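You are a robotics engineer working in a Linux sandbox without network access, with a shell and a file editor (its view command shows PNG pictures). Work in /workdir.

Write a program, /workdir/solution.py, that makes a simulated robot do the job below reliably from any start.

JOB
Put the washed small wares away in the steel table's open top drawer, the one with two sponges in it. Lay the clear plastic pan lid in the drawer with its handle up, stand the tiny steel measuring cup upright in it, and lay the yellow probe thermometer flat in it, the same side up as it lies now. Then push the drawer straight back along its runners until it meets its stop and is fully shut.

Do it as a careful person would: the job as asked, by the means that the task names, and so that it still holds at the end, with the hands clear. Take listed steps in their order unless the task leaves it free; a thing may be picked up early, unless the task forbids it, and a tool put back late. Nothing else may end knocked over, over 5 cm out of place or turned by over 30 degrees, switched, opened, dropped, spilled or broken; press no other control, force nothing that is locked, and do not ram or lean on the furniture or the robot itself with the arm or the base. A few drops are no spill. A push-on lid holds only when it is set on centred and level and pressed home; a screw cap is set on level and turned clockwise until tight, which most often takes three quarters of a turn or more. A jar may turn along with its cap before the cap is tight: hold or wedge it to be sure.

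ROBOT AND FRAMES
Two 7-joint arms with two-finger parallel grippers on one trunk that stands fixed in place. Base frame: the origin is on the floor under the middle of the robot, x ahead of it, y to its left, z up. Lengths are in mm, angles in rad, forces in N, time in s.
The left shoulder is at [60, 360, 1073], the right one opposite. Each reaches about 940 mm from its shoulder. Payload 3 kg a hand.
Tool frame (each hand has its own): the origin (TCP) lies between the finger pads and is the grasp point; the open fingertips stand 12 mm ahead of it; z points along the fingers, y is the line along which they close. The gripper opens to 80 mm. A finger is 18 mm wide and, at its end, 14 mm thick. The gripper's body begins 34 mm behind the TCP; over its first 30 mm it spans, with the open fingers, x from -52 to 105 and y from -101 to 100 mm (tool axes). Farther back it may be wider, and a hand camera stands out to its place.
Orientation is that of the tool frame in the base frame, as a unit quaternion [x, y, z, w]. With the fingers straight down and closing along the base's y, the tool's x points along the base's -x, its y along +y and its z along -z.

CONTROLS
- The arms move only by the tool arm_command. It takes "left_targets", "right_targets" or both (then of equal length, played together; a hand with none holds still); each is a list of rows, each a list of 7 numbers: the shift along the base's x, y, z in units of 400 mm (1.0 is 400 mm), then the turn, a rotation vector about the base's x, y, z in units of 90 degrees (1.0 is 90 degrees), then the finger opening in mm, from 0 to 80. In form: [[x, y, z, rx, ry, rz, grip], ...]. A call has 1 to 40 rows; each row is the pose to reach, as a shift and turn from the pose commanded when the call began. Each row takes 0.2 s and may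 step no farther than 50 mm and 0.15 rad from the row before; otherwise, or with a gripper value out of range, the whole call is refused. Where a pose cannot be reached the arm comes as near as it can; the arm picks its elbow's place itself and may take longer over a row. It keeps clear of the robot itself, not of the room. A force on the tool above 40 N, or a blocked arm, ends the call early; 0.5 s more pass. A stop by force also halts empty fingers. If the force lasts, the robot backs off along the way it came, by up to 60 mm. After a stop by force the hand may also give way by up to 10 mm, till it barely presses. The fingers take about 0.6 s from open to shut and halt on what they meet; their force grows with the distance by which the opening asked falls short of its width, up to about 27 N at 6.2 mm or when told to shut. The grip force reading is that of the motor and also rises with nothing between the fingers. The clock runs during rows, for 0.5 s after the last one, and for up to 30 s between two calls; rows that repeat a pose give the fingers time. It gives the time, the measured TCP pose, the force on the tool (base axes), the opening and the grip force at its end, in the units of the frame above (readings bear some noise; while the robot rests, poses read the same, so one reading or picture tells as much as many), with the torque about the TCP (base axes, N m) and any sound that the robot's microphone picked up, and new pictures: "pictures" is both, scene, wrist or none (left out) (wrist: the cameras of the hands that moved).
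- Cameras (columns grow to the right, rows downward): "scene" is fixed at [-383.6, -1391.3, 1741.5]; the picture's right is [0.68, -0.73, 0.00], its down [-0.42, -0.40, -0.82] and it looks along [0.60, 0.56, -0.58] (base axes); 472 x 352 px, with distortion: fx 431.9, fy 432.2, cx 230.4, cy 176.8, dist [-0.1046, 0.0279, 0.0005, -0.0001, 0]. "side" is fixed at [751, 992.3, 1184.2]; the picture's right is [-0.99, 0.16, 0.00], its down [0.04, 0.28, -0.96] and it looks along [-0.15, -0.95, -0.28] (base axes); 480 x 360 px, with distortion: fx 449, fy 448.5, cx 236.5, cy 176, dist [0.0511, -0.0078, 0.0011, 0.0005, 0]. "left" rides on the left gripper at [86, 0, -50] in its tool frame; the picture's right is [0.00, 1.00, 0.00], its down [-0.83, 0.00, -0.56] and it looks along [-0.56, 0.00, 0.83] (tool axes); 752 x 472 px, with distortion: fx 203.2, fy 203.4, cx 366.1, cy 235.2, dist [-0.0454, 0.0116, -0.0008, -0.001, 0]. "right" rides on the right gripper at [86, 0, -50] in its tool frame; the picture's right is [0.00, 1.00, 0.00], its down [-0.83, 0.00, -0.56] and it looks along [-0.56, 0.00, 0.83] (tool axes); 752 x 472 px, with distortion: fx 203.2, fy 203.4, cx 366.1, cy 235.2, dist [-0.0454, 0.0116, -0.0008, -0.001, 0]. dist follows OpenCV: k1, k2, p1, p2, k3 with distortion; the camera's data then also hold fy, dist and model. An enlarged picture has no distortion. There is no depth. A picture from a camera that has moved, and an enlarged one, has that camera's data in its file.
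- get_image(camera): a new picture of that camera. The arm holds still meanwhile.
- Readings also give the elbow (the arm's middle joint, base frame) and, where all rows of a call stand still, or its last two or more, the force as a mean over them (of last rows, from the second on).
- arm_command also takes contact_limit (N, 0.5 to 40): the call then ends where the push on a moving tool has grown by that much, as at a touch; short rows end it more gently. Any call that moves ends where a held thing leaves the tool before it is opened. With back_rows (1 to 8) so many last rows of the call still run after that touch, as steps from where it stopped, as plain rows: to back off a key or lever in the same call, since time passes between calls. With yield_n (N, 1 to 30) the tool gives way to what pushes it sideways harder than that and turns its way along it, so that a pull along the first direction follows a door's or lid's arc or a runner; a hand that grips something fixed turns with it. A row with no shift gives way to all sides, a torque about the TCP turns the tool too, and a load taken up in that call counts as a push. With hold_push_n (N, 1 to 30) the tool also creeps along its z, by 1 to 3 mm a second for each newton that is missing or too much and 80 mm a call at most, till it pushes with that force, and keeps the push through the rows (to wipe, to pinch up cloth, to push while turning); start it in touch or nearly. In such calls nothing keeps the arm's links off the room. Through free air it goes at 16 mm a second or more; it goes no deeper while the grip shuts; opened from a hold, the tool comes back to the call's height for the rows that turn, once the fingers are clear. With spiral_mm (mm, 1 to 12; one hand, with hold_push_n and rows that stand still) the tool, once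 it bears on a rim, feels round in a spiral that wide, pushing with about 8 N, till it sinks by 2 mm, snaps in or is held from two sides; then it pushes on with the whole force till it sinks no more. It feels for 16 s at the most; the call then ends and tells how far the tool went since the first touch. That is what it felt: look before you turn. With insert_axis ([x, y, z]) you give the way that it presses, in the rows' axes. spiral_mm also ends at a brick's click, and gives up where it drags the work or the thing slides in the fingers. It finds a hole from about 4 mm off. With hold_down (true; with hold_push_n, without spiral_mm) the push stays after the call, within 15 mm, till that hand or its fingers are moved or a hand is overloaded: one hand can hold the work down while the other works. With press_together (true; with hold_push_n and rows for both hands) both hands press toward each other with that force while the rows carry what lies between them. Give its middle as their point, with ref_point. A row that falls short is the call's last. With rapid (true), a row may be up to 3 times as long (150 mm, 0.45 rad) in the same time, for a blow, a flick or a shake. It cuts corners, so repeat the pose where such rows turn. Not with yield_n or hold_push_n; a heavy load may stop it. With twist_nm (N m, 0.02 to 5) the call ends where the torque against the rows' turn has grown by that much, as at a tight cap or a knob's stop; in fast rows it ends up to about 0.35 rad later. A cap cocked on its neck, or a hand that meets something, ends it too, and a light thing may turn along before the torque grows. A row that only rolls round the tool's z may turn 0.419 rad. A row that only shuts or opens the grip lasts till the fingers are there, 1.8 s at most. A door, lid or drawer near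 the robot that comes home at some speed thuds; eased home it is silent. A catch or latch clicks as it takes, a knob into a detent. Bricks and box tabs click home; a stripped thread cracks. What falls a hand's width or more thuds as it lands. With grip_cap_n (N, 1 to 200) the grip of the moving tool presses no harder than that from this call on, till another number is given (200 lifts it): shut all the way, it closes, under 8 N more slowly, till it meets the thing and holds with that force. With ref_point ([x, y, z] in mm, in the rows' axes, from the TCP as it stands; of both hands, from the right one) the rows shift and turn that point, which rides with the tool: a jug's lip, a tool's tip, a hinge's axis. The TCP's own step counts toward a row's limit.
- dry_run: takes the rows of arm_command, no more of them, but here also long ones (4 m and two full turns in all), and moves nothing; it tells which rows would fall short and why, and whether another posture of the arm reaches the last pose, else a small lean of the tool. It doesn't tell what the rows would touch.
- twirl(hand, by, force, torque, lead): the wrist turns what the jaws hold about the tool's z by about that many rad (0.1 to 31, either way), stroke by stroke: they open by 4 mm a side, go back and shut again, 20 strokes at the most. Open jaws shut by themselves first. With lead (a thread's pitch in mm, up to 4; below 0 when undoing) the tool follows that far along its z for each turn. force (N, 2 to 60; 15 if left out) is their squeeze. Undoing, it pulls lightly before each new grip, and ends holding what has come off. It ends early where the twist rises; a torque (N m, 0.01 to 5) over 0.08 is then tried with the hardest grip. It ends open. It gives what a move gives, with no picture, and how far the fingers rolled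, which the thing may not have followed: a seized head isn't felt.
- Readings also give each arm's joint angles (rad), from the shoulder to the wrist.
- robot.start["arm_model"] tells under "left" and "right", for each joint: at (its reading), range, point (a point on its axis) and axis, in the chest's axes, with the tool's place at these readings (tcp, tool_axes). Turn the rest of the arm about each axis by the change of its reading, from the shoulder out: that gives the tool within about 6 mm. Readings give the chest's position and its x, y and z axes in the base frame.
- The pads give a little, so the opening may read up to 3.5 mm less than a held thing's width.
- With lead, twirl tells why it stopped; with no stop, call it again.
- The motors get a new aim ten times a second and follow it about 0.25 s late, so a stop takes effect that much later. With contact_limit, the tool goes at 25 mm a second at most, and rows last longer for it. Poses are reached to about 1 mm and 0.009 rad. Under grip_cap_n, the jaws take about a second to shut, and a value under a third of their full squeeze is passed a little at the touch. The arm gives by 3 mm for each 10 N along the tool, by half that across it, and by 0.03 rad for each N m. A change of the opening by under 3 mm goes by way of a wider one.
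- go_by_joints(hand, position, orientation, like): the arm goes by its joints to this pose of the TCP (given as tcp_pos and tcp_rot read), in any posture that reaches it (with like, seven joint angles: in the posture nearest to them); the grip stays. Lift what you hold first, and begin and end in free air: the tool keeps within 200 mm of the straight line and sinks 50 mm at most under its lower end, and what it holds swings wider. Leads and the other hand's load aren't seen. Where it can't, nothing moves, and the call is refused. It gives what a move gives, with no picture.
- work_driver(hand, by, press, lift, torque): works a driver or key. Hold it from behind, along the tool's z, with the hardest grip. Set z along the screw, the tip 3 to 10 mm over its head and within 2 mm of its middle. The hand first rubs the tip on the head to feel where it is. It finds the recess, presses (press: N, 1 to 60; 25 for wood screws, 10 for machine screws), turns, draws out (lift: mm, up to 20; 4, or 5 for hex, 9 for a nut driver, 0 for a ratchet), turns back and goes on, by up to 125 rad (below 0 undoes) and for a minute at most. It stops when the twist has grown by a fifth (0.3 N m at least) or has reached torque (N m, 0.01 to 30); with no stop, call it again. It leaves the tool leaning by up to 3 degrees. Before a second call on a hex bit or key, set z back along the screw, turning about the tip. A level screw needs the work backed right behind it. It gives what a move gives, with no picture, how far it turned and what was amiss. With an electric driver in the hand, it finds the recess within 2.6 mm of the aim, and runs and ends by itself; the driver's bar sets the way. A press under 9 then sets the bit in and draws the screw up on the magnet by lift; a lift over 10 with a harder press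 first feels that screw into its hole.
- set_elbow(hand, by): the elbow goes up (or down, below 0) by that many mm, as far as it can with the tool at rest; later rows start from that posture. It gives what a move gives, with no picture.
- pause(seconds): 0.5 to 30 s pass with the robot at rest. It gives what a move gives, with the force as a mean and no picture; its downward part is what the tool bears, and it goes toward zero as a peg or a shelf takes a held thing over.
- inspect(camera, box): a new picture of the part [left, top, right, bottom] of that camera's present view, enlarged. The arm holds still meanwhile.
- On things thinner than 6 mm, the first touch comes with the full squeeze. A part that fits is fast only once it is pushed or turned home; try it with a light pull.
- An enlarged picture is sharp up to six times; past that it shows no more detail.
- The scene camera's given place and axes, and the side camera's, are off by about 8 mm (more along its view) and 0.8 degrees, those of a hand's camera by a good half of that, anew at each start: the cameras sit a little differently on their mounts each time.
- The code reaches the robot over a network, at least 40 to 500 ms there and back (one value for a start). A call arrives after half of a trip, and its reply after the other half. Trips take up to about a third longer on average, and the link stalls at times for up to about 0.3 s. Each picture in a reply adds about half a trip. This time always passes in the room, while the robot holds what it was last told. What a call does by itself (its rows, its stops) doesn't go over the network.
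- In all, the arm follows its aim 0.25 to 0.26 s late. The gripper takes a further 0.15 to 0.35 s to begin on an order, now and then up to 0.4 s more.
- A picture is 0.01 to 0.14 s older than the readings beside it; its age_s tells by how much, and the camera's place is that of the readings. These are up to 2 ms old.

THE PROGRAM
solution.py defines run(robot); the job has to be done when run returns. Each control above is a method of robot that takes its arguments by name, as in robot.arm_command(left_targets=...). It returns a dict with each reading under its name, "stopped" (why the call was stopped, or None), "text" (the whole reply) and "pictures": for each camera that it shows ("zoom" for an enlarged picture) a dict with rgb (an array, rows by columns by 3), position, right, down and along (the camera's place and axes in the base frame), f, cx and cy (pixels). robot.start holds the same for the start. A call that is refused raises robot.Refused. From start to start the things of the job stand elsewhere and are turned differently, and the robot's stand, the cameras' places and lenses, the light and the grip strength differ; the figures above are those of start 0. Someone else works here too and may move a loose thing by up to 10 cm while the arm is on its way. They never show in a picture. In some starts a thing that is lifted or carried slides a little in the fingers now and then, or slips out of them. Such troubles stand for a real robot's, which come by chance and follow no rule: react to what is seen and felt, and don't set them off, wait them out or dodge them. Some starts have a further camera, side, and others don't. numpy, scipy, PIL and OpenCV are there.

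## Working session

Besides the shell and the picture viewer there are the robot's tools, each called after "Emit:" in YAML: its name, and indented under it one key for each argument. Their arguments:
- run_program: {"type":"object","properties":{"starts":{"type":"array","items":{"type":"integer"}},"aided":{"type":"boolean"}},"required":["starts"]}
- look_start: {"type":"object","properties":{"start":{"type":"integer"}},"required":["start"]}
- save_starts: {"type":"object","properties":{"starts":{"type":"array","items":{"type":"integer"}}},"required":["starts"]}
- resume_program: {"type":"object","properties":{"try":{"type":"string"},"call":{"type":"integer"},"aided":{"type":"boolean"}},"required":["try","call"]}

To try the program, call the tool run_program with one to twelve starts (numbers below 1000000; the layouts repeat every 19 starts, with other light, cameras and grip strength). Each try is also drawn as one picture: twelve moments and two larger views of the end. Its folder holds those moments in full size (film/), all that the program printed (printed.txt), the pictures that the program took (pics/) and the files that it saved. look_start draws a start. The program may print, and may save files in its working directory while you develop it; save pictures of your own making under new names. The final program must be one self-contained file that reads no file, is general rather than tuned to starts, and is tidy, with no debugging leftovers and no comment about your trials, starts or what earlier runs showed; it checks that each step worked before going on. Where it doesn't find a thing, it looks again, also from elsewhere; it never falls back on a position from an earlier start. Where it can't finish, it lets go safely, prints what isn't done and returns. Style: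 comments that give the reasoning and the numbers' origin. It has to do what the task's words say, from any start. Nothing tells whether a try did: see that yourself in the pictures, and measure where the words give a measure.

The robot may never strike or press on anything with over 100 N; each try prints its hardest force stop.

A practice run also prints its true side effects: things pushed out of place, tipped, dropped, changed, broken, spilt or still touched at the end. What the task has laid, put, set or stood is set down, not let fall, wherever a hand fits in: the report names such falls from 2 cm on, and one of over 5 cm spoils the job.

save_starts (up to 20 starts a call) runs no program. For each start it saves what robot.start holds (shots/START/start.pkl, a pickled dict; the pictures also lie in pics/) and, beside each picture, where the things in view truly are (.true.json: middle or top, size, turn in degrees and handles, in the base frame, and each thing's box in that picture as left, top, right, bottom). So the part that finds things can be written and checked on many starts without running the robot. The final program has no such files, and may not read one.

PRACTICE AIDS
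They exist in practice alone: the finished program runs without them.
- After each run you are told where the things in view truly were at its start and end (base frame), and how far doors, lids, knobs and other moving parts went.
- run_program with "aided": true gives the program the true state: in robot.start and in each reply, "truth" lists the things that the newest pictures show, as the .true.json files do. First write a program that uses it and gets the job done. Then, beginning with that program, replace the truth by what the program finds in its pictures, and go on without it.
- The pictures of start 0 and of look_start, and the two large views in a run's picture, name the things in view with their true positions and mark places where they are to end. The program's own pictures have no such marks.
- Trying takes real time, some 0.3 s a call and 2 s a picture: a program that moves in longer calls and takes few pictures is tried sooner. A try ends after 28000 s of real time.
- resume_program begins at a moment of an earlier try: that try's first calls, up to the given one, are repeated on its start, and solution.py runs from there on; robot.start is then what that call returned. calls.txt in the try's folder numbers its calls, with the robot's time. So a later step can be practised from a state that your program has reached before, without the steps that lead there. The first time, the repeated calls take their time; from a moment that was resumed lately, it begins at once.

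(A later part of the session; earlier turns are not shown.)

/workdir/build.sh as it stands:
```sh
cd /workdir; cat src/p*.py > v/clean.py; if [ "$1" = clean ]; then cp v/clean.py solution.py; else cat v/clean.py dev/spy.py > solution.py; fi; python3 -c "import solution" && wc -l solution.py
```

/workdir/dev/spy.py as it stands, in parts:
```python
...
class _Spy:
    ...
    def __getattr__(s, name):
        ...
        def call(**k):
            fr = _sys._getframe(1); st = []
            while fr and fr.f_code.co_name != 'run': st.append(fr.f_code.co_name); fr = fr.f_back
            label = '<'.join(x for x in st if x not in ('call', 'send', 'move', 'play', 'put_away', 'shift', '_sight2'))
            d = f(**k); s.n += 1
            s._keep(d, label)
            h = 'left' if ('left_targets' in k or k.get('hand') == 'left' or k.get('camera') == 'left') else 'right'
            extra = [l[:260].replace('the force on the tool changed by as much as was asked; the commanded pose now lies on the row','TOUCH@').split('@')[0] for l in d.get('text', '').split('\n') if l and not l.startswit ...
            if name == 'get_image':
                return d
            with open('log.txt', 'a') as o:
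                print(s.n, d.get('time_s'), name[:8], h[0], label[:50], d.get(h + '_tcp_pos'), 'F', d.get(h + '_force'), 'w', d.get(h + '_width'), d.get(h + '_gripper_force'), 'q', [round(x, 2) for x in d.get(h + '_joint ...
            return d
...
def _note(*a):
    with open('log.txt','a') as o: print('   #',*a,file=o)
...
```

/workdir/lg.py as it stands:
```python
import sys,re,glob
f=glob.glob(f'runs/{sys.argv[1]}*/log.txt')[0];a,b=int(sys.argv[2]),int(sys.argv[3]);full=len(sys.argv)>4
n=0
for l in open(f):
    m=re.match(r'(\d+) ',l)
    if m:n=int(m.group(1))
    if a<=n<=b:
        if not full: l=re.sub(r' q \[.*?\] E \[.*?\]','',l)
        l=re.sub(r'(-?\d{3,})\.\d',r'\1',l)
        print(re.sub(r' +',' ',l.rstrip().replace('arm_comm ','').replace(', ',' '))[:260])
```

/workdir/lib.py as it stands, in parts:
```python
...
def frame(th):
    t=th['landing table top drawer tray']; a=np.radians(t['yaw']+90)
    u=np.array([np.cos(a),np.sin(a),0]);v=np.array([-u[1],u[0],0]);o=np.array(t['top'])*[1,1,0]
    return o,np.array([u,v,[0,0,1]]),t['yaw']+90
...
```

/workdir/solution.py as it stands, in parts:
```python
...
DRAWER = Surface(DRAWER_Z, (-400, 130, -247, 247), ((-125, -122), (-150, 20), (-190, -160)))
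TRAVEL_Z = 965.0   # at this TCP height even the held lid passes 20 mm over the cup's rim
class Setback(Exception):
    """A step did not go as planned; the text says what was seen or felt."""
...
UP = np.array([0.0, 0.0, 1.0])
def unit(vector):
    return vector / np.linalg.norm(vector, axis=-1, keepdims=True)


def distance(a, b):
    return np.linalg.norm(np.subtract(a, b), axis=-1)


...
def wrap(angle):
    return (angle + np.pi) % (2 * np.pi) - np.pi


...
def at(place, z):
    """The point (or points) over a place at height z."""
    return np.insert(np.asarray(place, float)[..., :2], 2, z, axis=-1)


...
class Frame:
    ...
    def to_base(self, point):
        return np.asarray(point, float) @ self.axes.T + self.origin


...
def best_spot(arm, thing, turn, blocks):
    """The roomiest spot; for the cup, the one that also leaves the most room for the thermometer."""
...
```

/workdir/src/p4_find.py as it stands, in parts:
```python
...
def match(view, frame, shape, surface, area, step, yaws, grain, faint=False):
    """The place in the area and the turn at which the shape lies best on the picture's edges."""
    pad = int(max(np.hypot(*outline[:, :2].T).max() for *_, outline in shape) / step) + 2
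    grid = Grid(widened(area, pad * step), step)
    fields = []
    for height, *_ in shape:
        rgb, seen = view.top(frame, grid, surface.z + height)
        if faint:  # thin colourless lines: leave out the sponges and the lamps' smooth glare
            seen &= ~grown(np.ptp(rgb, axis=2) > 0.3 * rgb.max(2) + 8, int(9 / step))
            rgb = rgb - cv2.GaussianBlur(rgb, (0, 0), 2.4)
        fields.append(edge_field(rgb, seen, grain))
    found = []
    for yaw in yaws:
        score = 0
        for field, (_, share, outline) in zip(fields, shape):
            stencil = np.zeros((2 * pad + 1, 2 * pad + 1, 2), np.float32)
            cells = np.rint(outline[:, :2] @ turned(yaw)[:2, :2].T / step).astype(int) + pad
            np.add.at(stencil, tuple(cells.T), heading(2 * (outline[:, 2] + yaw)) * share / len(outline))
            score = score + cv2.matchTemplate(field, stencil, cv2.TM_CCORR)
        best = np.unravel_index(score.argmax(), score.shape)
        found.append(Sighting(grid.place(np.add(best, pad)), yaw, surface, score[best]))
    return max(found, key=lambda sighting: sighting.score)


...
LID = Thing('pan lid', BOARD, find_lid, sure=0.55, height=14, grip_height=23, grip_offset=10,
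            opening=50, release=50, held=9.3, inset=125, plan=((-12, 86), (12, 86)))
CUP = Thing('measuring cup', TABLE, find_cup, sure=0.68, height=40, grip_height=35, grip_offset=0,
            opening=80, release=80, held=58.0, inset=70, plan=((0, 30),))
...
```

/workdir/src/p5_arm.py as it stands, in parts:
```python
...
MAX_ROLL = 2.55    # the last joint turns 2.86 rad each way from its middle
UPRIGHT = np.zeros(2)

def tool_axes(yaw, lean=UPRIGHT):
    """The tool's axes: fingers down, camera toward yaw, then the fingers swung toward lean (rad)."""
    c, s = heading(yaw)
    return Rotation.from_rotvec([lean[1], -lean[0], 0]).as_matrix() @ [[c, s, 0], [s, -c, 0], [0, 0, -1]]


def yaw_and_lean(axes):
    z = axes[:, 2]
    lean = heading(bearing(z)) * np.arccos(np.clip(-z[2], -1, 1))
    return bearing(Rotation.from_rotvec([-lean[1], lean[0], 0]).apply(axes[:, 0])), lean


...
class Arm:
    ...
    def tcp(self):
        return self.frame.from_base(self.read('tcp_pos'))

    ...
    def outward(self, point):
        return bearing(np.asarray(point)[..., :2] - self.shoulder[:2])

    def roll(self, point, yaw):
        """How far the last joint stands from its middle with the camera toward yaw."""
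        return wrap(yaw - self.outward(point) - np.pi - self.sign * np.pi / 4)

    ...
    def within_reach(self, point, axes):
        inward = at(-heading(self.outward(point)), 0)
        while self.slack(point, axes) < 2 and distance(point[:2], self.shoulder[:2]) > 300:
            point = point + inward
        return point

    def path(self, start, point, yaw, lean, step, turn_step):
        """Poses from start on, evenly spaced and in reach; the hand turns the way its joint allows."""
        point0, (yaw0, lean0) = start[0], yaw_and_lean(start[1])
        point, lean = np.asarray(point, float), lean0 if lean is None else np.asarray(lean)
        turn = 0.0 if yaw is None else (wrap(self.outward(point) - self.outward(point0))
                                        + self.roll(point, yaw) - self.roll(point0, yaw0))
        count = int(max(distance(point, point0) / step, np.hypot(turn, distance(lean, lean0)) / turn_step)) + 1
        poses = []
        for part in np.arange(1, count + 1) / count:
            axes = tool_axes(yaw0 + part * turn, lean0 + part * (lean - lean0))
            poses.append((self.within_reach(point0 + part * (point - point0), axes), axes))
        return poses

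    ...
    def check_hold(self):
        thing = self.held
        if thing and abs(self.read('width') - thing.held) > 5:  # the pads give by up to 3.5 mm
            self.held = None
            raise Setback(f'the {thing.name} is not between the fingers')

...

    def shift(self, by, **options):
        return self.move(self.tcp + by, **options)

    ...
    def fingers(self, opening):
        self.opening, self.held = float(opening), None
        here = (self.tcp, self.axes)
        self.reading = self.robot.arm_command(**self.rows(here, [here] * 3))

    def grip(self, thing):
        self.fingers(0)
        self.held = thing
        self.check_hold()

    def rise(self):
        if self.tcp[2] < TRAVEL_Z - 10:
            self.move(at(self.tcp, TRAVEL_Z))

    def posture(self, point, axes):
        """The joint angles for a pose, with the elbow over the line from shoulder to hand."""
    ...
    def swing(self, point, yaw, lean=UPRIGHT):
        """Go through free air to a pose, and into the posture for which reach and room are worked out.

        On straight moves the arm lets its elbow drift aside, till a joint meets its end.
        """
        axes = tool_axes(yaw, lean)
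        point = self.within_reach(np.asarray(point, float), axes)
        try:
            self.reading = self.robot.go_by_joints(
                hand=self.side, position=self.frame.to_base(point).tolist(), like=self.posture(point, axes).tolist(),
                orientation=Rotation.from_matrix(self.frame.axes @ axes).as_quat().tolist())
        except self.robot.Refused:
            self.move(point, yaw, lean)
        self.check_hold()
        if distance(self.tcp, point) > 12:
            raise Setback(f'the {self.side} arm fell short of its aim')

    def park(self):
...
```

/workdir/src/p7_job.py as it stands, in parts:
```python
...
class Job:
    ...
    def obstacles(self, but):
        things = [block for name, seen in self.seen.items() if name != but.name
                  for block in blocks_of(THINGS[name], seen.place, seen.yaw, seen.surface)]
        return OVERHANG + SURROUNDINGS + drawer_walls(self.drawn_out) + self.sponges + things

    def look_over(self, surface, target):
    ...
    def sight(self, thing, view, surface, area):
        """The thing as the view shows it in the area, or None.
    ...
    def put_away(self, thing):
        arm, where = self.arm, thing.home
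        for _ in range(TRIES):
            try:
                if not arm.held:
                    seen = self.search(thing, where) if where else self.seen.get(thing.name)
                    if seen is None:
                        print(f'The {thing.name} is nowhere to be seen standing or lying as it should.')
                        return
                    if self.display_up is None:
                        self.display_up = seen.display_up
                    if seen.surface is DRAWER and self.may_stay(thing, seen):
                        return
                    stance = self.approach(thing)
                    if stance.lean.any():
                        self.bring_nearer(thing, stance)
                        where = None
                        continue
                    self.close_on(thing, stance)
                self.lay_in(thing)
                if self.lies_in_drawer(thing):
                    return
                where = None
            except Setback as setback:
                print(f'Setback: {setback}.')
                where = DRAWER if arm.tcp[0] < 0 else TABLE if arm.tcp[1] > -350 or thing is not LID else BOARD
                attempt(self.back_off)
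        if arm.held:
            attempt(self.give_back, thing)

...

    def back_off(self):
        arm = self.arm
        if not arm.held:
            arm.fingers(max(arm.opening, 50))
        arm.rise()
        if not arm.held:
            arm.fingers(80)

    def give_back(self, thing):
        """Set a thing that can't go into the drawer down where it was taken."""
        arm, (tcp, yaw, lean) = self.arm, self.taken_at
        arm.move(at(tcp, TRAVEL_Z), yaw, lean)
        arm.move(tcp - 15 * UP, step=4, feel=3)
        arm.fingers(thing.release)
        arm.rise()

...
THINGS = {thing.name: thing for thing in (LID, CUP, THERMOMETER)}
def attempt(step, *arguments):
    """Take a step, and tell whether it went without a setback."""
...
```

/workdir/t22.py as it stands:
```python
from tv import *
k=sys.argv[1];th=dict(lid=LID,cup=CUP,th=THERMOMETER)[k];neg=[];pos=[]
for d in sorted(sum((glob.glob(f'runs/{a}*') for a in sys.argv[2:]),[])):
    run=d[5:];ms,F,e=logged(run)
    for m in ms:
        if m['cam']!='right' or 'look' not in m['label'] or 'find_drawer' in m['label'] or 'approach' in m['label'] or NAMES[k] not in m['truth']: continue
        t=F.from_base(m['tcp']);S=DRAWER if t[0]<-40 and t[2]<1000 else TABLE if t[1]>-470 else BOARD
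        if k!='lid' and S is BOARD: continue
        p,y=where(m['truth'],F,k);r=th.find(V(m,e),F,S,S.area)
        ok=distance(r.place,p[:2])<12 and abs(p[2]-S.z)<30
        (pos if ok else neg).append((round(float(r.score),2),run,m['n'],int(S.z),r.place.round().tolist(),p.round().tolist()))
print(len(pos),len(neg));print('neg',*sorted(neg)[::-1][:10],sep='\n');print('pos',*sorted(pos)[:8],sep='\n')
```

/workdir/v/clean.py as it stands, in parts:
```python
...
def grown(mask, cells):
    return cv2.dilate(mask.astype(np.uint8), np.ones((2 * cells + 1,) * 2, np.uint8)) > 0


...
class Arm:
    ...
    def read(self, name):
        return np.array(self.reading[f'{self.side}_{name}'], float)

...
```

```bash
cd /workdir && cat v/lid.txt; python3 - <<'E'
p='/workdir/src/p4_find.py';s=open(p).read()
s=s.replace('''        if faint:  # thin colourless lines: leave out the sponges and the lamps' smooth glare
            seen &= ~grown(np.ptp(rgb, axis=2) > 0.3 * rgb.max(2) + 8, int(9 / step))
            rgb = rgb - cv2.GaussianBlur(rgb, (0, 0), 2.4)
''','''        # A sponge's green and blue edges would pass for a part of any outline.
        seen &= ~grown(rgb[..., 0] < 0.7 * rgb.max(2) - 6, int(9 / step))
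        if faint:  # only thin lines: leave out the lamps' smooth glare
            rgb = rgb - cv2.GaussianBlur(rgb, (0, 0), 2.4)
''')
open(p,'w').write(s)
E
(timeout 560 python3 t22.py lid 012 013 014 > v/lid2.txt &) ; timeout 550 python3 t22.py cup 011 012 013 014; timeout 300 python3 t22.py th 012 013 014; cat v/lid2.txt
```

```text
200 78
neg
(0.51, '014_start57', 16, 880, [336.0, 209.0], [-83.0, 12.0, 644.0])
(0.49, '014_start64', 16, 880, [320.0, 205.0], [-81.0, 10.0, 644.0])
(0.49, '012_start44', 19, 880, [193.0, 204.0], [-79.0, 8.0, 644.0])
(0.49, '011_start56', 20, 880, [194.0, 212.0], [-91.0, -4.0, 644.0])
(0.49, '011_start38', 16, 880, [333.0, 205.0], [-81.0, 2.0, 644.0])
(0.48, '014_start65', 19, 880, [194.0, 204.0], [-167.0, -177.0, 644.0])
(0.48, '014_start63', 19, 880, [192.0, 204.0], [-154.0, -15.0, 644.0])
(0.48, '014_start61', 17, 880, [229.0, 204.0], [-79.0, 11.0, 644.0])
(0.48, '014_start58', 16, 880, [211.0, 210.0], [-81.0, 3.0, 644.0])
(0.48, '013_start55', 25, 880, [315.0, 206.0], [-86.0, -10.0, 644.0])
pos
(0.63, '014_start66', 12, 880, [171.0, -253.0], [173.0, -251.0, 900.0])
(0.68, '012_start47', 12, 880, [170.0, -252.0], [173.0, -251.0, 900.0])
(0.76, '012_start43', 24, 880, [326.0, -119.0], [324.0, -120.0, 900.0])
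(0.76, '012_start44', 12, 880, [357.0, -106.0], [354.0, -105.0, 900.0])
(0.77, '012_start40', 12, 880, [305.0, -219.0], [310.0, -218.0, 900.0])
(0.77, '012_start42', 23, 625, [-82.0, 3.0], [-80.0, 3.0, 644.0])
(0.77, '012_start42', 26, 625, [-82.0, 3.0], [-80.0, 3.0, 644.0])
(0.77, '013_start55', 12, 880, [392.0, -101.0], [391.0, -100.0, 900.0])
179 63
neg
(0.0, '014_start66', 16, 625, [inf, inf], [100.0, 25.0, 889.0])
(0.0, '014_start66', 11, 625, [inf, inf], [100.0, 25.0, 889.0])
(0.0, '014_start65', 25, 625, [inf, inf], [-111.0, -124.0, 633.0])
(0.0, '014_start65', 18, 625, [inf, inf], [143.0, -74.0, 889.0])
(0.0, '014_start65', 11, 625, [inf, inf], [143.0, -74.0, 889.0])
(0.0, '014_start64', 19, 625, [inf, inf], [-131.0, -85.0, 633.0])
(0.0, '014_start64', 15, 625, [inf, inf], [116.0, -46.0, 889.0])
(0.0, '014_start64', 11, 625, [inf, inf], [116.0, -46.0, 889.0])
(0.0, '014_start63', 18, 625, [inf, inf], [135.0, -174.0, 889.0])
(0.0, '014_start63', 15, 880, [inf, inf], [135.0, -174.0, 889.0])
pos
(0.69, '013_start48', 12, 880, [102.0, -258.0], [103.0, -257.0, 889.0])
(0.69, '013_start48', 19, 880, [103.0, -258.0], [103.0, -257.0, 889.0])
(0.75, '012_start42', 13, 880, [157.0, 61.0], [158.0, 57.0, 889.0])
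(0.75, '013_start51', 16, 880, [312.0, -105.0], [312.0, -106.0, 889.0])
(0.75, '013_start54', 12, 880, [326.0, -26.0], [326.0, -26.0, 889.0])
(0.75, '014_start60', 19, 880, [307.0, -80.0], [307.0, -82.0, 889.0])
(0.76, '012_start41', 12, 880, [307.0, -79.0], [307.0, -81.0, 889.0])
(0.76, '014_start60', 12, 880, [307.0, -81.0], [307.0, -82.0, 889.0])
```

```bash
cd /workdir && sleep 150; pgrep -af t22; cat v/lid.txt; echo; cat v/lid2.txt
```

```text
4410 timeout 560 python3 t22.py lid 012 013 014
179 90
neg
(0.53, '014_start65', 25, 625, [-196.0, 120.0], [36.0, -118.0, 636.0])
(0.53, '012_start46', 26, 625, [-195.0, 121.0], [36.0, -121.0, 636.0])
(0.53, '012_start46', 25, 625, [-195.0, 121.0], [36.0, -121.0, 636.0])
(0.52, '013_start49', 22, 880, [11.0, -86.0], [35.0, -124.0, 636.0])
(0.51, '013_start51', 20, 625, [-195.0, 119.0], [37.0, -120.0, 636.0])
(0.51, '013_start51', 19, 625, [-195.0, 119.0], [37.0, -120.0, 636.0])
(0.48, '014_start62', 30, 625, [-198.0, 119.0], [37.0, -125.0, 636.0])
(0.47, '012_start45', 21, 625, [-197.0, 120.0], [35.0, -124.0, 636.0])
(0.46, '012_start45', 20, 625, [-198.0, 119.0], [35.0, -124.0, 636.0])
(0.45, '014_start65', 22, 880, [11.0, -104.0], [36.0, -118.0, 636.0])
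pos
(0.54, '013_start50', 15, 625, [30.0, -124.0], [35.0, -124.0, 636.0])
(0.54, '014_start63', 25, 625, [34.0, -120.0], [35.0, -120.0, 636.0])
(0.56, '013_start48', 22, 625, [32.0, -120.0], [35.0, -121.0, 636.0])
(0.56, '014_start62', 28, 625, [31.0, -124.0], [37.0, -125.0, 636.0])
(0.56, '014_start62', 31, 625, [30.0, -124.0], [37.0, -125.0, 636.0])
(0.56, '014_start63', 22, 625, [32.0, -120.0], [35.0, -120.0, 636.0])
(0.56, '014_start64', 19, 625, [34.0, -124.0], [35.0, -123.0, 636.0])
(0.57, '014_start62', 29, 625, [30.0, -124.0], [37.0, -125.0, 636.0])
```

```bash
cd /workdir && while pgrep -f t22.py >/dev/null; do sleep 5; done; cat v/lid2.txt
```

```text
179 90
neg
(0.48, '013_start49', 22, 880, [11.0, -85.0], [35.0, -124.0, 636.0])
(0.41, '014_start65', 25, 625, [-196.0, 112.0], [36.0, -118.0, 636.0])
(0.4, '013_start49', 15, 880, [82.0, -204.0], [35.0, -124.0, 636.0])
(0.39, '012_start46', 26, 625, [-30.0, 146.0], [36.0, -121.0, 636.0])
(0.39, '012_start46', 25, 625, [-30.0, 147.0], [36.0, -121.0, 636.0])
(0.38, '012_start45', 16, 880, [301.0, 260.0], [35.0, -124.0, 636.0])
(0.38, '012_start43', 18, 880, [303.0, 260.0], [36.0, -124.0, 636.0])
(0.37, '014_start66', 13, 880, [80.0, -209.0], [36.0, -130.0, 636.0])
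(0.37, '014_start65', 22, 880, [9.0, -56.0], [36.0, -118.0, 636.0])
(0.37, '014_start64', 12, 880, [302.0, 264.0], [35.0, -123.0, 636.0])
pos
(0.54, '013_start50', 15, 625, [30.0, -124.0], [35.0, -124.0, 636.0])
(0.54, '014_start63', 25, 625, [34.0, -120.0], [35.0, -120.0, 636.0])
(0.56, '013_start48', 22, 625, [32.0, -120.0], [35.0, -121.0, 636.0])
(0.56, '014_start62', 28, 625, [31.0, -124.0], [37.0, -125.0, 636.0])
(0.56, '014_start62', 31, 625, [30.0, -124.0], [37.0, -125.0, 636.0])
(0.56, '014_start63', 22, 625, [32.0, -120.0], [35.0, -120.0, 636.0])
(0.56, '014_start64', 19, 625, [34.0, -124.0], [35.0, -123.0, 636.0])
(0.57, '014_start62', 29, 625, [30.0, -124.0], [37.0, -125.0, 636.0])
```

```bash
cd /workdir && python3 - <<'E'
p='/workdir/src/p4_find.py';s=open(p).read()
s=s.replace('find_cup, sure=0.68','find_cup, sure=0.62')
open(p,'w').write(s)
p='/workdir/src/p5_arm.py';s=open(p).read()
a=s.index('    def path(self');b=s.index('    def shift(self')
s=s[:a]+'''    def path(self, point, yaw, lean, step):
        """Poses from here on, evenly spaced and in reach; the hand turns the way its joint allows."""
        point0, (yaw0, lean0) = self.tcp, yaw_and_lean(self.axes)
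        point, lean = np.asarray(point, float), lean0 if lean is None else np.asarray(lean)
        turn = 0.0 if yaw is None else (wrap(self.outward(point) - self.outward(point0))
                                        + self.roll(point, yaw) - self.roll(point0, yaw0))
        count = int(max(distance(point, point0) / step, (abs(turn) + distance(lean, lean0)) / ROW_TURN)) + 1
        poses = [(point0, self.axes)]
        for part in np.arange(1, count + 1) / count:
            axes = tool_axes(yaw0 + part * turn, lean0 + part * (lean - lean0))
            poses.append((self.within_reach(point0 + part * (point - point0), axes), axes))
        return poses

    def play(self, start, poses, **options):
        """One call that goes through the poses; returns why it was stopped, or None."""
        rows = []
        for point, axes in poses:
            shift, turn = point - start[0], Rotation.from_matrix(axes @ start[1].T).as_rotvec()
            rows.append([*(self.frame.axes @ shift / 400), *(self.frame.axes @ turn / (np.pi / 2)), self.opening])
        try:
            self.take(self.robot.arm_command(**{f'{self.side}_targets': rows}, **options))
        except self.robot.Refused as refusal:
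            raise Setback(f'a move of the {self.side} arm was refused: {refusal}') from None
        return self.reading['stopped']

    def take(self, reading):
        self.reading = reading
        if self.held and self.read('width') < 4:  # less than the lid's handle, the thinnest hold
            name, self.held = self.held.name, None
            raise Setback(f'the {name} is not between the fingers')

    def check_arrival(self, point):
        if distance(self.tcp, point) > 12:
            raise Setback(f'the {self.side} arm fell short of its aim')

    def move(self, point, yaw=None, lean=None, step=40.0, feel=None):
        """Go straight to a pose by `step` mm a row. With `feel` (N), stop at a touch and return True."""
        poses = self.path(point, yaw, lean, step)
        rows = 40 if yaw is None else int(3 / ROW_TURN)  # a call must turn by less than half a turn
        for first in range(0, len(poses) - 1, rows):
            stopped = self.play(poses[first], poses[first + 1:first + 1 + rows], **({'contact_limit': feel} if feel else {}))
            if stopped and feel:
                return True
            if stopped:
                raise Setback(f'the {self.side} arm was stopped: {stopped}')
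        self.check_arrival(poses[-1][0])
        return False

'''+s[b:]
s=s.replace('''        self.reading = self.robot.arm_command(**self.rows(here, [here] * 3))
''','''        self.play(here, [here] * 3)
''')
s=s.replace('''        self.fingers(0)
        self.held = thing
        self.check_hold()
''','''        self.fingers(0)
        if abs(self.read('width') - thing.held) > 5:  # the pads give by up to 3.5 mm
            raise Setback(f'the fingers did not close on the {thing.name}')
        self.held = thing
''')
s=s.replace('''            self.reading = self.robot.go_by_joints(
                hand=self.side, position=self.frame.to_base(point).tolist(), like=self.posture(point, axes).tolist(),
                orientation=Rotation.from_matrix(self.frame.axes @ axes).as_quat().tolist())
        except self.robot.Refused:
            self.move(point, yaw, lean)
        self.check_hold()
        if distance(self.tcp, point) > 12:
            raise Setback(f'the {self.side} arm fell short of its aim')
''','''            self.take(self.robot.go_by_joints(
                hand=self.side, position=self.frame.to_base(point).tolist(), like=self.posture(point, axes).tolist(),
                orientation=Rotation.from_matrix(self.frame.axes @ axes).as_quat().tolist()))
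        except self.robot.Refused:
            self.move(point, yaw, lean)
        self.check_arrival(point)
''')
s=s.replace('''UPRIGHT = np.zeros(2)''','''ROW_TURN = 0.13    # a row may turn by 0.15 rad
UPRIGHT = np.zeros(2)''')
open(p,'w').write(s)
p='/workdir/src/p7_job.py';s=open(p).read()
a=s.index('    def back_off(self):');b=s.index('    def give_back')
s=s[:a]+'''    def back_off(self):
        """After a setback: get the hand clear, and with a thing in it, see anew what is in its way."""
        arm = self.arm
        if not arm.held:
            arm.fingers(max(arm.opening, 50))
            arm.rise()
            arm.fingers(80)
        elif self.taken_at.lean.any():  # held aslant, it would not stand in the drawer
            self.give_back()
        elif arm.tcp[0] < 0:
            view = self.look_over(DRAWER, DRAWER.lookouts[1])
            for name in [name for name, seen in self.seen.items() if seen.surface is DRAWER]:
                self.sight(THINGS[name], view, DRAWER, DRAWER.area)

'''+s[b:]
s=s.replace('''    def give_back(self, thing):
        """Set a thing that can't go into the drawer down where it was taken."""
        arm, (tcp, yaw, lean) = self.arm, self.taken_at
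        arm.move(at(tcp, TRAVEL_Z), yaw, lean)
        arm.move(tcp - 15 * UP, step=4, feel=3)
        arm.fingers(thing.release)
''','''    def give_back(self):
        """Set the held thing down where it was taken."""
        arm, (tcp, yaw, lean) = self.arm, self.taken_at
        arm.rise()
        arm.move(at(tcp, TRAVEL_Z), yaw, lean)
        arm.move(tcp - 15 * UP, step=4, feel=3)
        arm.fingers(arm.held.release)
''')
s=s.replace("attempt(self.give_back, thing)","attempt(self.give_back)")
open(p,'w').write(s)
E
sed -i "s/'send', 'move', 'play'/'send', 'move', 'play', 'attempt'/" dev/spy.py
cat > dev/drop.py <<'E'

# ---- practice only: let go of each thing once on its way ----
_lay=Job.lay_in;_dropped=set()
def _lay2(self,thing):
    arm=self.arm
    if thing.name in _dropped: return _lay(self,thing)
    _dropped.add(thing.name)
    rng=np.random.default_rng(int(abs(self.robot.start['pictures']['right']['rgb'].sum()))+len(_dropped))
    blocks=self.obstacles(thing)
    if thing is LID: entry,yaw=np.array([-125,-122.]),np.pi
    else:
        s=best_spot(arm,thing,self.turn,blocks);entry,yaw=s.tcp[:2],s.yaw
    arm.shift(45*UP,step=12);arm.rise()
    pts=[arm.tcp[:2]]+([np.array([150,-230.])] if arm.tcp[1]<-290 else [])+[entry]
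    L=np.cumsum([0]+[distance(a,b) for a,b in zip(pts,pts[1:])]);lo=max(0,L[-1]-(650 if thing is LID else 200))
    d=rng.uniform(lo,L[-1]+40);k=min(np.searchsorted(L,d),len(L)-1)
    if k==2: arm.swing(at(pts[1],TRAVEL_Z),yaw)
    p=pts[k-1]+unit(pts[k]-pts[k-1])*(min(d,L[-1])-L[k-1]);back=p-unit(pts[k]-pts[k-1])*min(100,d-L[k-1])*(d<L[-1])
    arm.move(at(back,TRAVEL_Z),yaw if k==len(L)-1 else None,UPRIGHT)
    arm.held=None;arm.opening=80.;arm.move(at(p+(p-back)*0.4,TRAVEL_Z),step=35)
    arm.opening=0.
    _note('PRINT DROP',thing.name,p.round())
    raise Setback('dropped for practice')
Job.lay_in=_lay2
E
sh build.sh && cat dev/drop.py >> solution.py
```

```text
1209 solution.py
```

Emit:
run_program:
  starts: [67,68,69,70,71,72,73,74]
  aided: true

```text
start 67: the program ran to its end; ended at 292 s after 134 calls; force stops 0; side effects: clear lid was dropped, not set down; clear pan lid was let fall 30 cm into its place; picture: runs/015_start67/film.png
truly, at the start (base frame, mm): clear pan lid middle [626.0, -764.0, 852.0], turned 11.0 degrees; landing table top drawer tray top [748.0, -101.0, 625.0], turned -135.0 degrees; tiny measuring cup middle [961.0, -313.0, 900.0], turned 7.0 degrees; probe thermometer middle [682.0, -325.0, 889.0], turned 68.0 degrees; landing table top drawer middle [676.0, -29.0, 685.0], slid to 330.0 (shut 0.0, open 440.0)
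truly, at the end (base frame, mm): clear pan lid middle [997.0, -200.0, 649.0], turned 56.0 degrees; tiny measuring cup middle [873.0, -271.0, 644.0], turned 0.0 degrees; probe thermometer middle [824.0, -308.0, 633.0], turned 106.0 degrees; landing table top drawer middle [910.0, -263.0, 685.0], slid to -0.0 (shut 0.0, open 440.0); sponge middle [938.0, -177.0, 641.0]
truly, parts that move: landing table top drawer slides from 0 (shut) to 440 (open) mm: 330 at the start, -0 to 330 on the way, -0 at the end; sanitizer pail bail turns from 0 (shut) to 220 (open) degrees: -0 at the start, -0 to -0 on the way, -0 at the end; suds pail bail turns from 0 (shut) to 220 (open) degrees: -0 at the start, -0 to -0 on the way, -0 at the end; landing table middle drawer slides from 0 (shut) to 440 (open) mm: -0 at the start, -0 to -0 on the way, -0 at the end
Setback: dropped for practice.
Setback: dropped for practice.
Setback: dropped for practice.
Done: all three are in the drawer, and it is shut.

start 68: the program ran to its end; ended at 366 s after 154 calls; force stops 0; side effects: probe tipped; probe was dropped, not set down; probe doesn't lie flat; picture: runs/015_start68/film.png
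truly, at the start (base frame, mm): clear pan lid middle [627.0, -588.0, 852.0], turned -96.0 degrees; landing table top drawer tray top [818.0, 112.0, 625.0], turned -135.0 degrees; tiny measuring cup middle [987.0, -308.0, 900.0], turned 115.0 degrees; probe thermometer middle [837.0, -83.0, 889.0], turned -97.0 degrees; landing table top drawer middle [747.0, 183.0, 685.0], slid to 330.0 (shut 0.0, open 440.0)
truly, at the end (base frame, mm): clear pan lid middle [1013.0, -255.0, 636.0], turned -45.0 degrees; tiny measuring cup middle [840.0, -150.0, 644.0], turned 84.0 degrees; probe thermometer middle [997.0, 31.0, 657.0], turned 48.0 degrees; landing table top drawer middle [980.0, -50.0, 685.0], slid to 0.0 (shut 0.0, open 440.0); sponge middle [1022.0, 50.0, 641.0]
truly, parts that move: landing table top drawer slides from 0 (shut) to 440 (open) mm: 330 at the start, -0 to 330 on the way, 0 at the end; sanitizer pail bail turns from 0 (shut) to 220 (open) degrees: -0 at the start, -0 to -0 on the way, -0 at the end; landing table middle drawer slides from 0 (shut) to 440 (open) mm: -0 at the start, -0 to -0 on the way, -0 at the end; suds pail bail turns from 0 (shut) to 220 (open) degrees: -0 at the start, -0 to -0 on the way, -0 at the end
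Setback: dropped for practice.
Setback: dropped for practice.
Setback: dropped for practice.
The thermometer is nowhere to be seen standing or lying as it should.
Not done: the thermometer is not in the drawer as it should be.

start 69: the program ran to its end; ended at 259 s after 132 calls; force stops 0; side effects: measuring cup was dropped, not set down; tiny measuring cup was let fall 29 cm into its place; picture: runs/015_start69/film.png
truly, at the start (base frame, mm): clear pan lid middle [479.0, -872.0, 852.0], turned 28.0 degrees; landing table top drawer tray top [748.0, -101.0, 625.0], turned -135.0 degrees; tiny measuring cup middle [764.0, -476.0, 900.0], turned 34.0 degrees; probe thermometer middle [792.0, -268.0, 889.0], turned 79.0 degrees; landing table top drawer middle [676.0, -29.0, 685.0], slid to 330.0 (shut 0.0, open 440.0)
truly, at the end (base frame, mm): clear pan lid middle [939.0, -467.0, 636.0], turned -45.0 degrees; tiny measuring cup middle [942.0, -292.0, 644.0], turned -59.0 degrees; probe thermometer middle [783.0, -315.0, 633.0], turned 166.0 degrees; landing table top drawer middle [910.0, -262.0, 685.0], slid to -0.0 (shut 0.0, open 440.0); sponge middle [933.0, -184.0, 641.0]
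truly, parts that move: landing table top drawer slides from 0 (shut) to 440 (open) mm: 330 at the start, -0 to 330 on the way, -0 at the end; sanitizer pail bail turns from 0 (shut) to 220 (open) degrees: -0 at the start, -0 to -0 on the way, -0 at the end; landing table middle drawer slides from 0 (shut) to 440 (open) mm: -0 at the start, -0 to -0 on the way, -0 at the end
Setback: the pan lid is not between the fingers.
Setback: the pan lid is not between the fingers.
Setback: dropped for practice.
Setback: dropped for practice.
Done: all three are in the drawer, and it is shut.

start 70: the program ran to its end; ended at 275 s after 129 calls; force stops 0; side effects: probe tipped; probe was dropped, not set down; picture: runs/015_start70/film.png
truly, at the start (base frame, mm): clear pan lid middle [467.0, -911.0, 852.0], turned -162.0 degrees; landing table top drawer tray top [677.0, -101.0, 625.0], turned -135.0 degrees; tiny measuring cup middle [697.0, -346.0, 900.0], turned 102.0 degrees; probe thermometer middle [897.0, -400.0, 889.0], turned 19.0 degrees; landing table top drawer middle [606.0, -29.0, 685.0], slid to 330.0 (shut 0.0, open 440.0)
truly, at the end (base frame, mm): clear pan lid middle [869.0, -469.0, 636.0], turned 136.0 degrees; tiny measuring cup middle [872.0, -293.0, 644.0], turned -77.0 degrees; probe thermometer middle [913.0, -531.0, 640.0], turned -23.0 degrees; landing table top drawer middle [839.0, -263.0, 685.0], slid to -0.0 (shut 0.0, open 440.0); sponge middle [863.0, -184.0, 641.0]
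truly, parts that move: landing table top drawer slides from 0 (shut) to 440 (open) mm: 330 at the start, -0 to 330.1 on the way, -0 at the end; sanitizer pail bail turns from 0 (shut) to 220 (open) degrees: -0 at the start, -0 to -0 on the way, -0 at the end; landing table middle drawer slides from 0 (shut) to 440 (open) mm: -0 at the start, -0 to -0 on the way, -0 at the end; suds pail bail turns from 0 (shut) to 220 (open) degrees: -0 at the start, -0 to -0 on the way, -0 at the end
Setback: dropped for practice.
Setback: dropped for practice.
Setback: dropped for practice.
The thermometer is nowhere to be seen standing or lying as it should.
Not done: the thermometer is not in the drawer as it should be.

start 71: the program ran to its end; ended at 265 s after 140 calls; force stops 0; side effects: probe was dropped, not set down; probe doesn't lie flat; probe thermometer was let fall 29 cm into its place; picture: runs/015_start71/film.png
truly, at the start (base frame, mm): clear pan lid middle [432.0, -746.0, 852.0], turned 24.0 degrees; landing table top drawer tray top [677.0, -101.0, 625.0], turned -135.0 degrees; tiny measuring cup middle [815.0, -419.0, 900.0], turned -41.0 degrees; probe thermometer middle [1030.0, -377.0, 889.0], turned 25.0 degrees; landing table top drawer middle [606.0, -29.0, 685.0], slid to 330.0 (shut 0.0, open 440.0)
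truly, at the end (base frame, mm): clear pan lid middle [874.0, -475.0, 636.0], turned -45.0 degrees; tiny measuring cup middle [818.0, -264.0, 644.0], turned -120.0 degrees; probe thermometer middle [784.0, -321.0, 637.0], turned 114.0 degrees; landing table top drawer middle [839.0, -263.0, 685.0], slid to -0.0 (shut 0.0, open 440.0); sponge middle [863.0, -184.0, 641.0]
truly, parts that move: landing table top drawer slides from 0 (shut) to 440 (open) mm: 330 at the start, -0 to 330 on the way, -0 at the end; sanitizer pail bail turns from 0 (shut) to 220 (open) degrees: -0 at the start, -0 to -0 on the way, -0 at the end; landing table middle drawer slides from 0 (shut) to 440 (open) mm: -0 at the start, -0 to -0 on the way, -0 at the end; suds pail bail turns from 0 (shut) to 220 (open) degrees: -0 at the start, -0 to -0 on the way, -0 at the end
Setback: dropped for practice.
Setback: dropped for practice.
Setback: dropped for practice.
Done: all three are in the drawer, and it is shut.

start 72: the program ran to its end; ended at 230 s after 98 calls; force stops 0; side effects: measuring cup was dropped, not set down; clear lid was dropped, not set down; probe was dropped, not set down; clear pan lid was let fall 30 cm into its place; tiny measuring cup was let fall 30 cm into its place; probe thermometer was let fall 32 cm into its place; picture: runs/015_start72/film.png
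truly, at the start (base frame, mm): clear pan lid middle [830.0, -700.0, 852.0], turned 144.0 degrees; landing table top drawer tray top [550.0, 108.0, 625.0], turned -90.0 degrees; tiny measuring cup middle [834.0, -56.0, 900.0], turned 86.0 degrees; probe thermometer middle [668.0, -108.0, 889.0], turned 70.0 degrees; landing table top drawer middle [449.0, 107.0, 685.0], slid to 330.0 (shut 0.0, open 440.0)
truly, at the end (base frame, mm): 
truly, parts that move: landing table top drawer slides from 0 (shut) to 440 (open) mm: 330 at the start, 110.7 to 330 on the way, 110.7 at the end; sanitizer pail bail turns from 0 (shut) to 220 (open) degrees: -0 at the start, -0 to -0 on the way, -0 at the end
Setback: dropped for practice.
Setback: dropped for practice.
Setback: dropped for practice.
Done: all three are in the drawer, and it is shut.

start 73: the program ran to its end; ended at 231 s after 118 calls; force stops 0; side effects: measuring cup was dropped, not set down; probe was dropped, not set down; tiny measuring cup was let fall 30 cm into its place; probe thermometer was let fall 30 cm into its place; picture: runs/015_start73/film.png
truly, at the start (base frame, mm): clear pan lid middle [471.0, -983.0, 852.0], turned 69.0 degrees; landing table top drawer tray top [748.0, -101.0, 625.0], turned -135.0 degrees; tiny measuring cup middle [833.0, -327.0, 900.0], turned -1.0 degrees; probe thermometer middle [988.0, -425.0, 889.0], turned -84.0 degrees; landing table top drawer middle [676.0, -29.0, 685.0], slid to 330.0 (shut 0.0, open 440.0)
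truly, at the end (base frame, mm): clear pan lid middle [943.0, -467.0, 636.0], turned -45.0 degrees; tiny measuring cup middle [949.0, -294.0, 644.0], turned -90.0 degrees; probe thermometer middle [786.0, -329.0, 633.0], turned 145.0 degrees; landing table top drawer middle [910.0, -263.0, 685.0], slid to -0.0 (shut 0.0, open 440.0); sponge middle [933.0, -184.0, 641.0]
truly, parts that move: landing table top drawer slides from 0 (shut) to 440 (open) mm: 330 at the start, -0 to 330 on the way, -0 at the end; sanitizer pail bail turns from 0 (shut) to 220 (open) degrees: -0 at the start, -0 to -0 on the way, -0 at the end; landing table middle drawer slides from 0 (shut) to 440 (open) mm: -0 at the start, -0 to -0 on the way, -0 at the end; suds pail bail turns from 0 (shut) to 220 (open) degrees: -0 at the start, -0 to -0 on the way, -0 at the end
Setback: dropped for practice.
Setback: dropped for practice.
Setback: dropped for practice.
Done: all three are in the drawer, and it is shut.

start 74: the program ran to its end; ended at 192 s after 100 calls; force stops 0; side effects: clear lid was dropped, not set down; measuring cup was dropped, not set down; probe was dropped, not set down; clear pan lid was let fall 18 cm into its place; tiny measuring cup was let fall 31 cm into its place; probe thermometer was let fall 32 cm into its place; picture: runs/015_start74/film.png
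truly, at the start (base frame, mm): clear pan lid middle [453.0, -885.0, 852.0], turned 75.0 degrees; landing table top drawer tray top [748.0, -101.0, 625.0], turned -135.0 degrees; tiny measuring cup middle [974.0, -470.0, 900.0], turned -100.0 degrees; probe thermometer middle [850.0, -277.0, 889.0], turned 24.0 degrees; landing table top drawer middle [676.0, -29.0, 685.0], slid to 330.0 (shut 0.0, open 440.0)
truly, at the end (base frame, mm): clear pan lid middle [1034.0, -177.0, 660.0], turned -56.0 degrees; tiny measuring cup middle [898.0, -274.0, 644.0], turned -89.0 degrees; probe thermometer middle [749.0, -322.0, 633.0], turned 173.0 degrees; landing table top drawer middle [910.0, -262.0, 685.0], slid to -0.0 (shut 0.0, open 440.0); sponge middle [929.0, -186.0, 641.0]
truly, parts that move: landing table top drawer slides from 0 (shut) to 440 (open) mm: 330 at the start, -0 to 330 on the way, -0 at the end; sanitizer pail bail turns from 0 (shut) to 220 (open) degrees: -0 at the start, -0 to -0 on the way, -0 at the end; suds pail bail turns from 0 (shut) to 220 (open) degrees: -0 at the start, -0 to -0 on the way, -0 at the end; landing table middle drawer slides from 0 (shut) to 440 (open) mm: -0 at the start, -0 to -0 on the way, -0 at the end
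Setback: dropped for practice.
The pan lid is nowhere to be seen standing or lying as it should.
Setback: dropped for practice.
Setback: dropped for practice.
Not done: the pan lid is not in the drawer as it should be.
```

```bash
cd /workdir; python3 lg.py 015_start72 84 100 f | cut -c1-260
```

```text
86 187 go_by_jo r swing<park<shut_drawer [399 -430 1180] F [0.1 -0.3 0.8] w 79.3 0.0 q [-0.2 -0.68 -0.0 2.42 -0.0 1.4 -0.2] E [-73.0 -334 1373]
87 191 go_by_jo r swing<shut_drawer [219 107 965] F [0.0 0.6 -0.5] w 79.3 0.0 q [1.14 -0.03 0.14 2.42 -0.29 0.71 1.5] E [81.1 -287 1391]
88 193 r shut_drawer [220 107 799] F [-0.6 -0.3 0.0] w 0.1 22.1 q [1.25 0.38 -0.02 2.4 -0.57 0.34 1.77] E [124 -178 1336]
89 196 r push_to<shut_drawer [265 107 799] F [-1.5 0.5 0.8] w 0.1 21.7 q [1.17 0.41 -0.02 2.36 -0.55 0.34 1.67] E [141 -175 1331] stopped in row 11 (right hand): TOUCH
90 204 r push_to<shut_drawer [463 107 799] F [-2.9 1.8 0.8] w 0.1 22.1 q [0.84 0.59 0.02 2.02 -0.41 0.42 1.22] E [225 -173 1289]
91 206 r shut_drawer [394 105 800] F [1.3 -0.4 -0.4] w 0.1 22.1 q [1.17 0.52 -0.22 2.2 -0.67 0.29 1.62] E [166 -161 1307]
92 208 r shut_drawer [394 110 706] F [0.2 -0.2 0.7] w 0.1 22.0 q [1.22 0.78 -0.28 2.08 -0.7 0.15 1.73] E [177 -106 1241]
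93 213 r push_to<shut_drawer [517 107 704] F [-4.1 1.3 -3.6] w 0.1 22.3 q [0.93 0.9 -0.15 1.82 -0.62 0.24 1.43] E [245 -131 1208]
94 221 r push_to<shut_drawer [533 106 705] F [-0.6 -0.5 -1.4] w 0.1 21.9 q [0.89 0.92 -0.14 1.78 -0.6 0.26 1.4] E [257 -131 1201] stopped in row 32 (right hand): TOUCH
95 223 r push_to<shut_drawer [533 107 705] F [-1.1 -0.5 -0.1] w 0.1 21.7 q [0.9 0.92 -0.14 1.78 -0.6 0.26 1.4] E [256 -132 1203] stopped in row 5 (right hand): TOUCH
96 225 r shut_drawer [448 106 706] F [1.4 0.3 0.2] w 0.1 22.1 q [1.1 0.83 -0.25 1.99 -0.65 0.17 1.59] E [209 -114 1229]
97 227 r rise<shut_drawer [450 107 964] F [-0.2 -0.2 -1.0] w 0.1 22.0 q [0.99 0.23 -0.08 2.12 -0.45 0.62 1.26] E [150 -237 1362]
98 229 r fingers<shut_drawer [450 107 964] F [-0.4 -0.7 -0.1] w 80.1 0.1 q [0.99 0.23 -0.08 2.12 -0.45 0.62 1.26] E [150 -237 1362]
 # PRINT Done: all three are in the drawer and it is shut.
```

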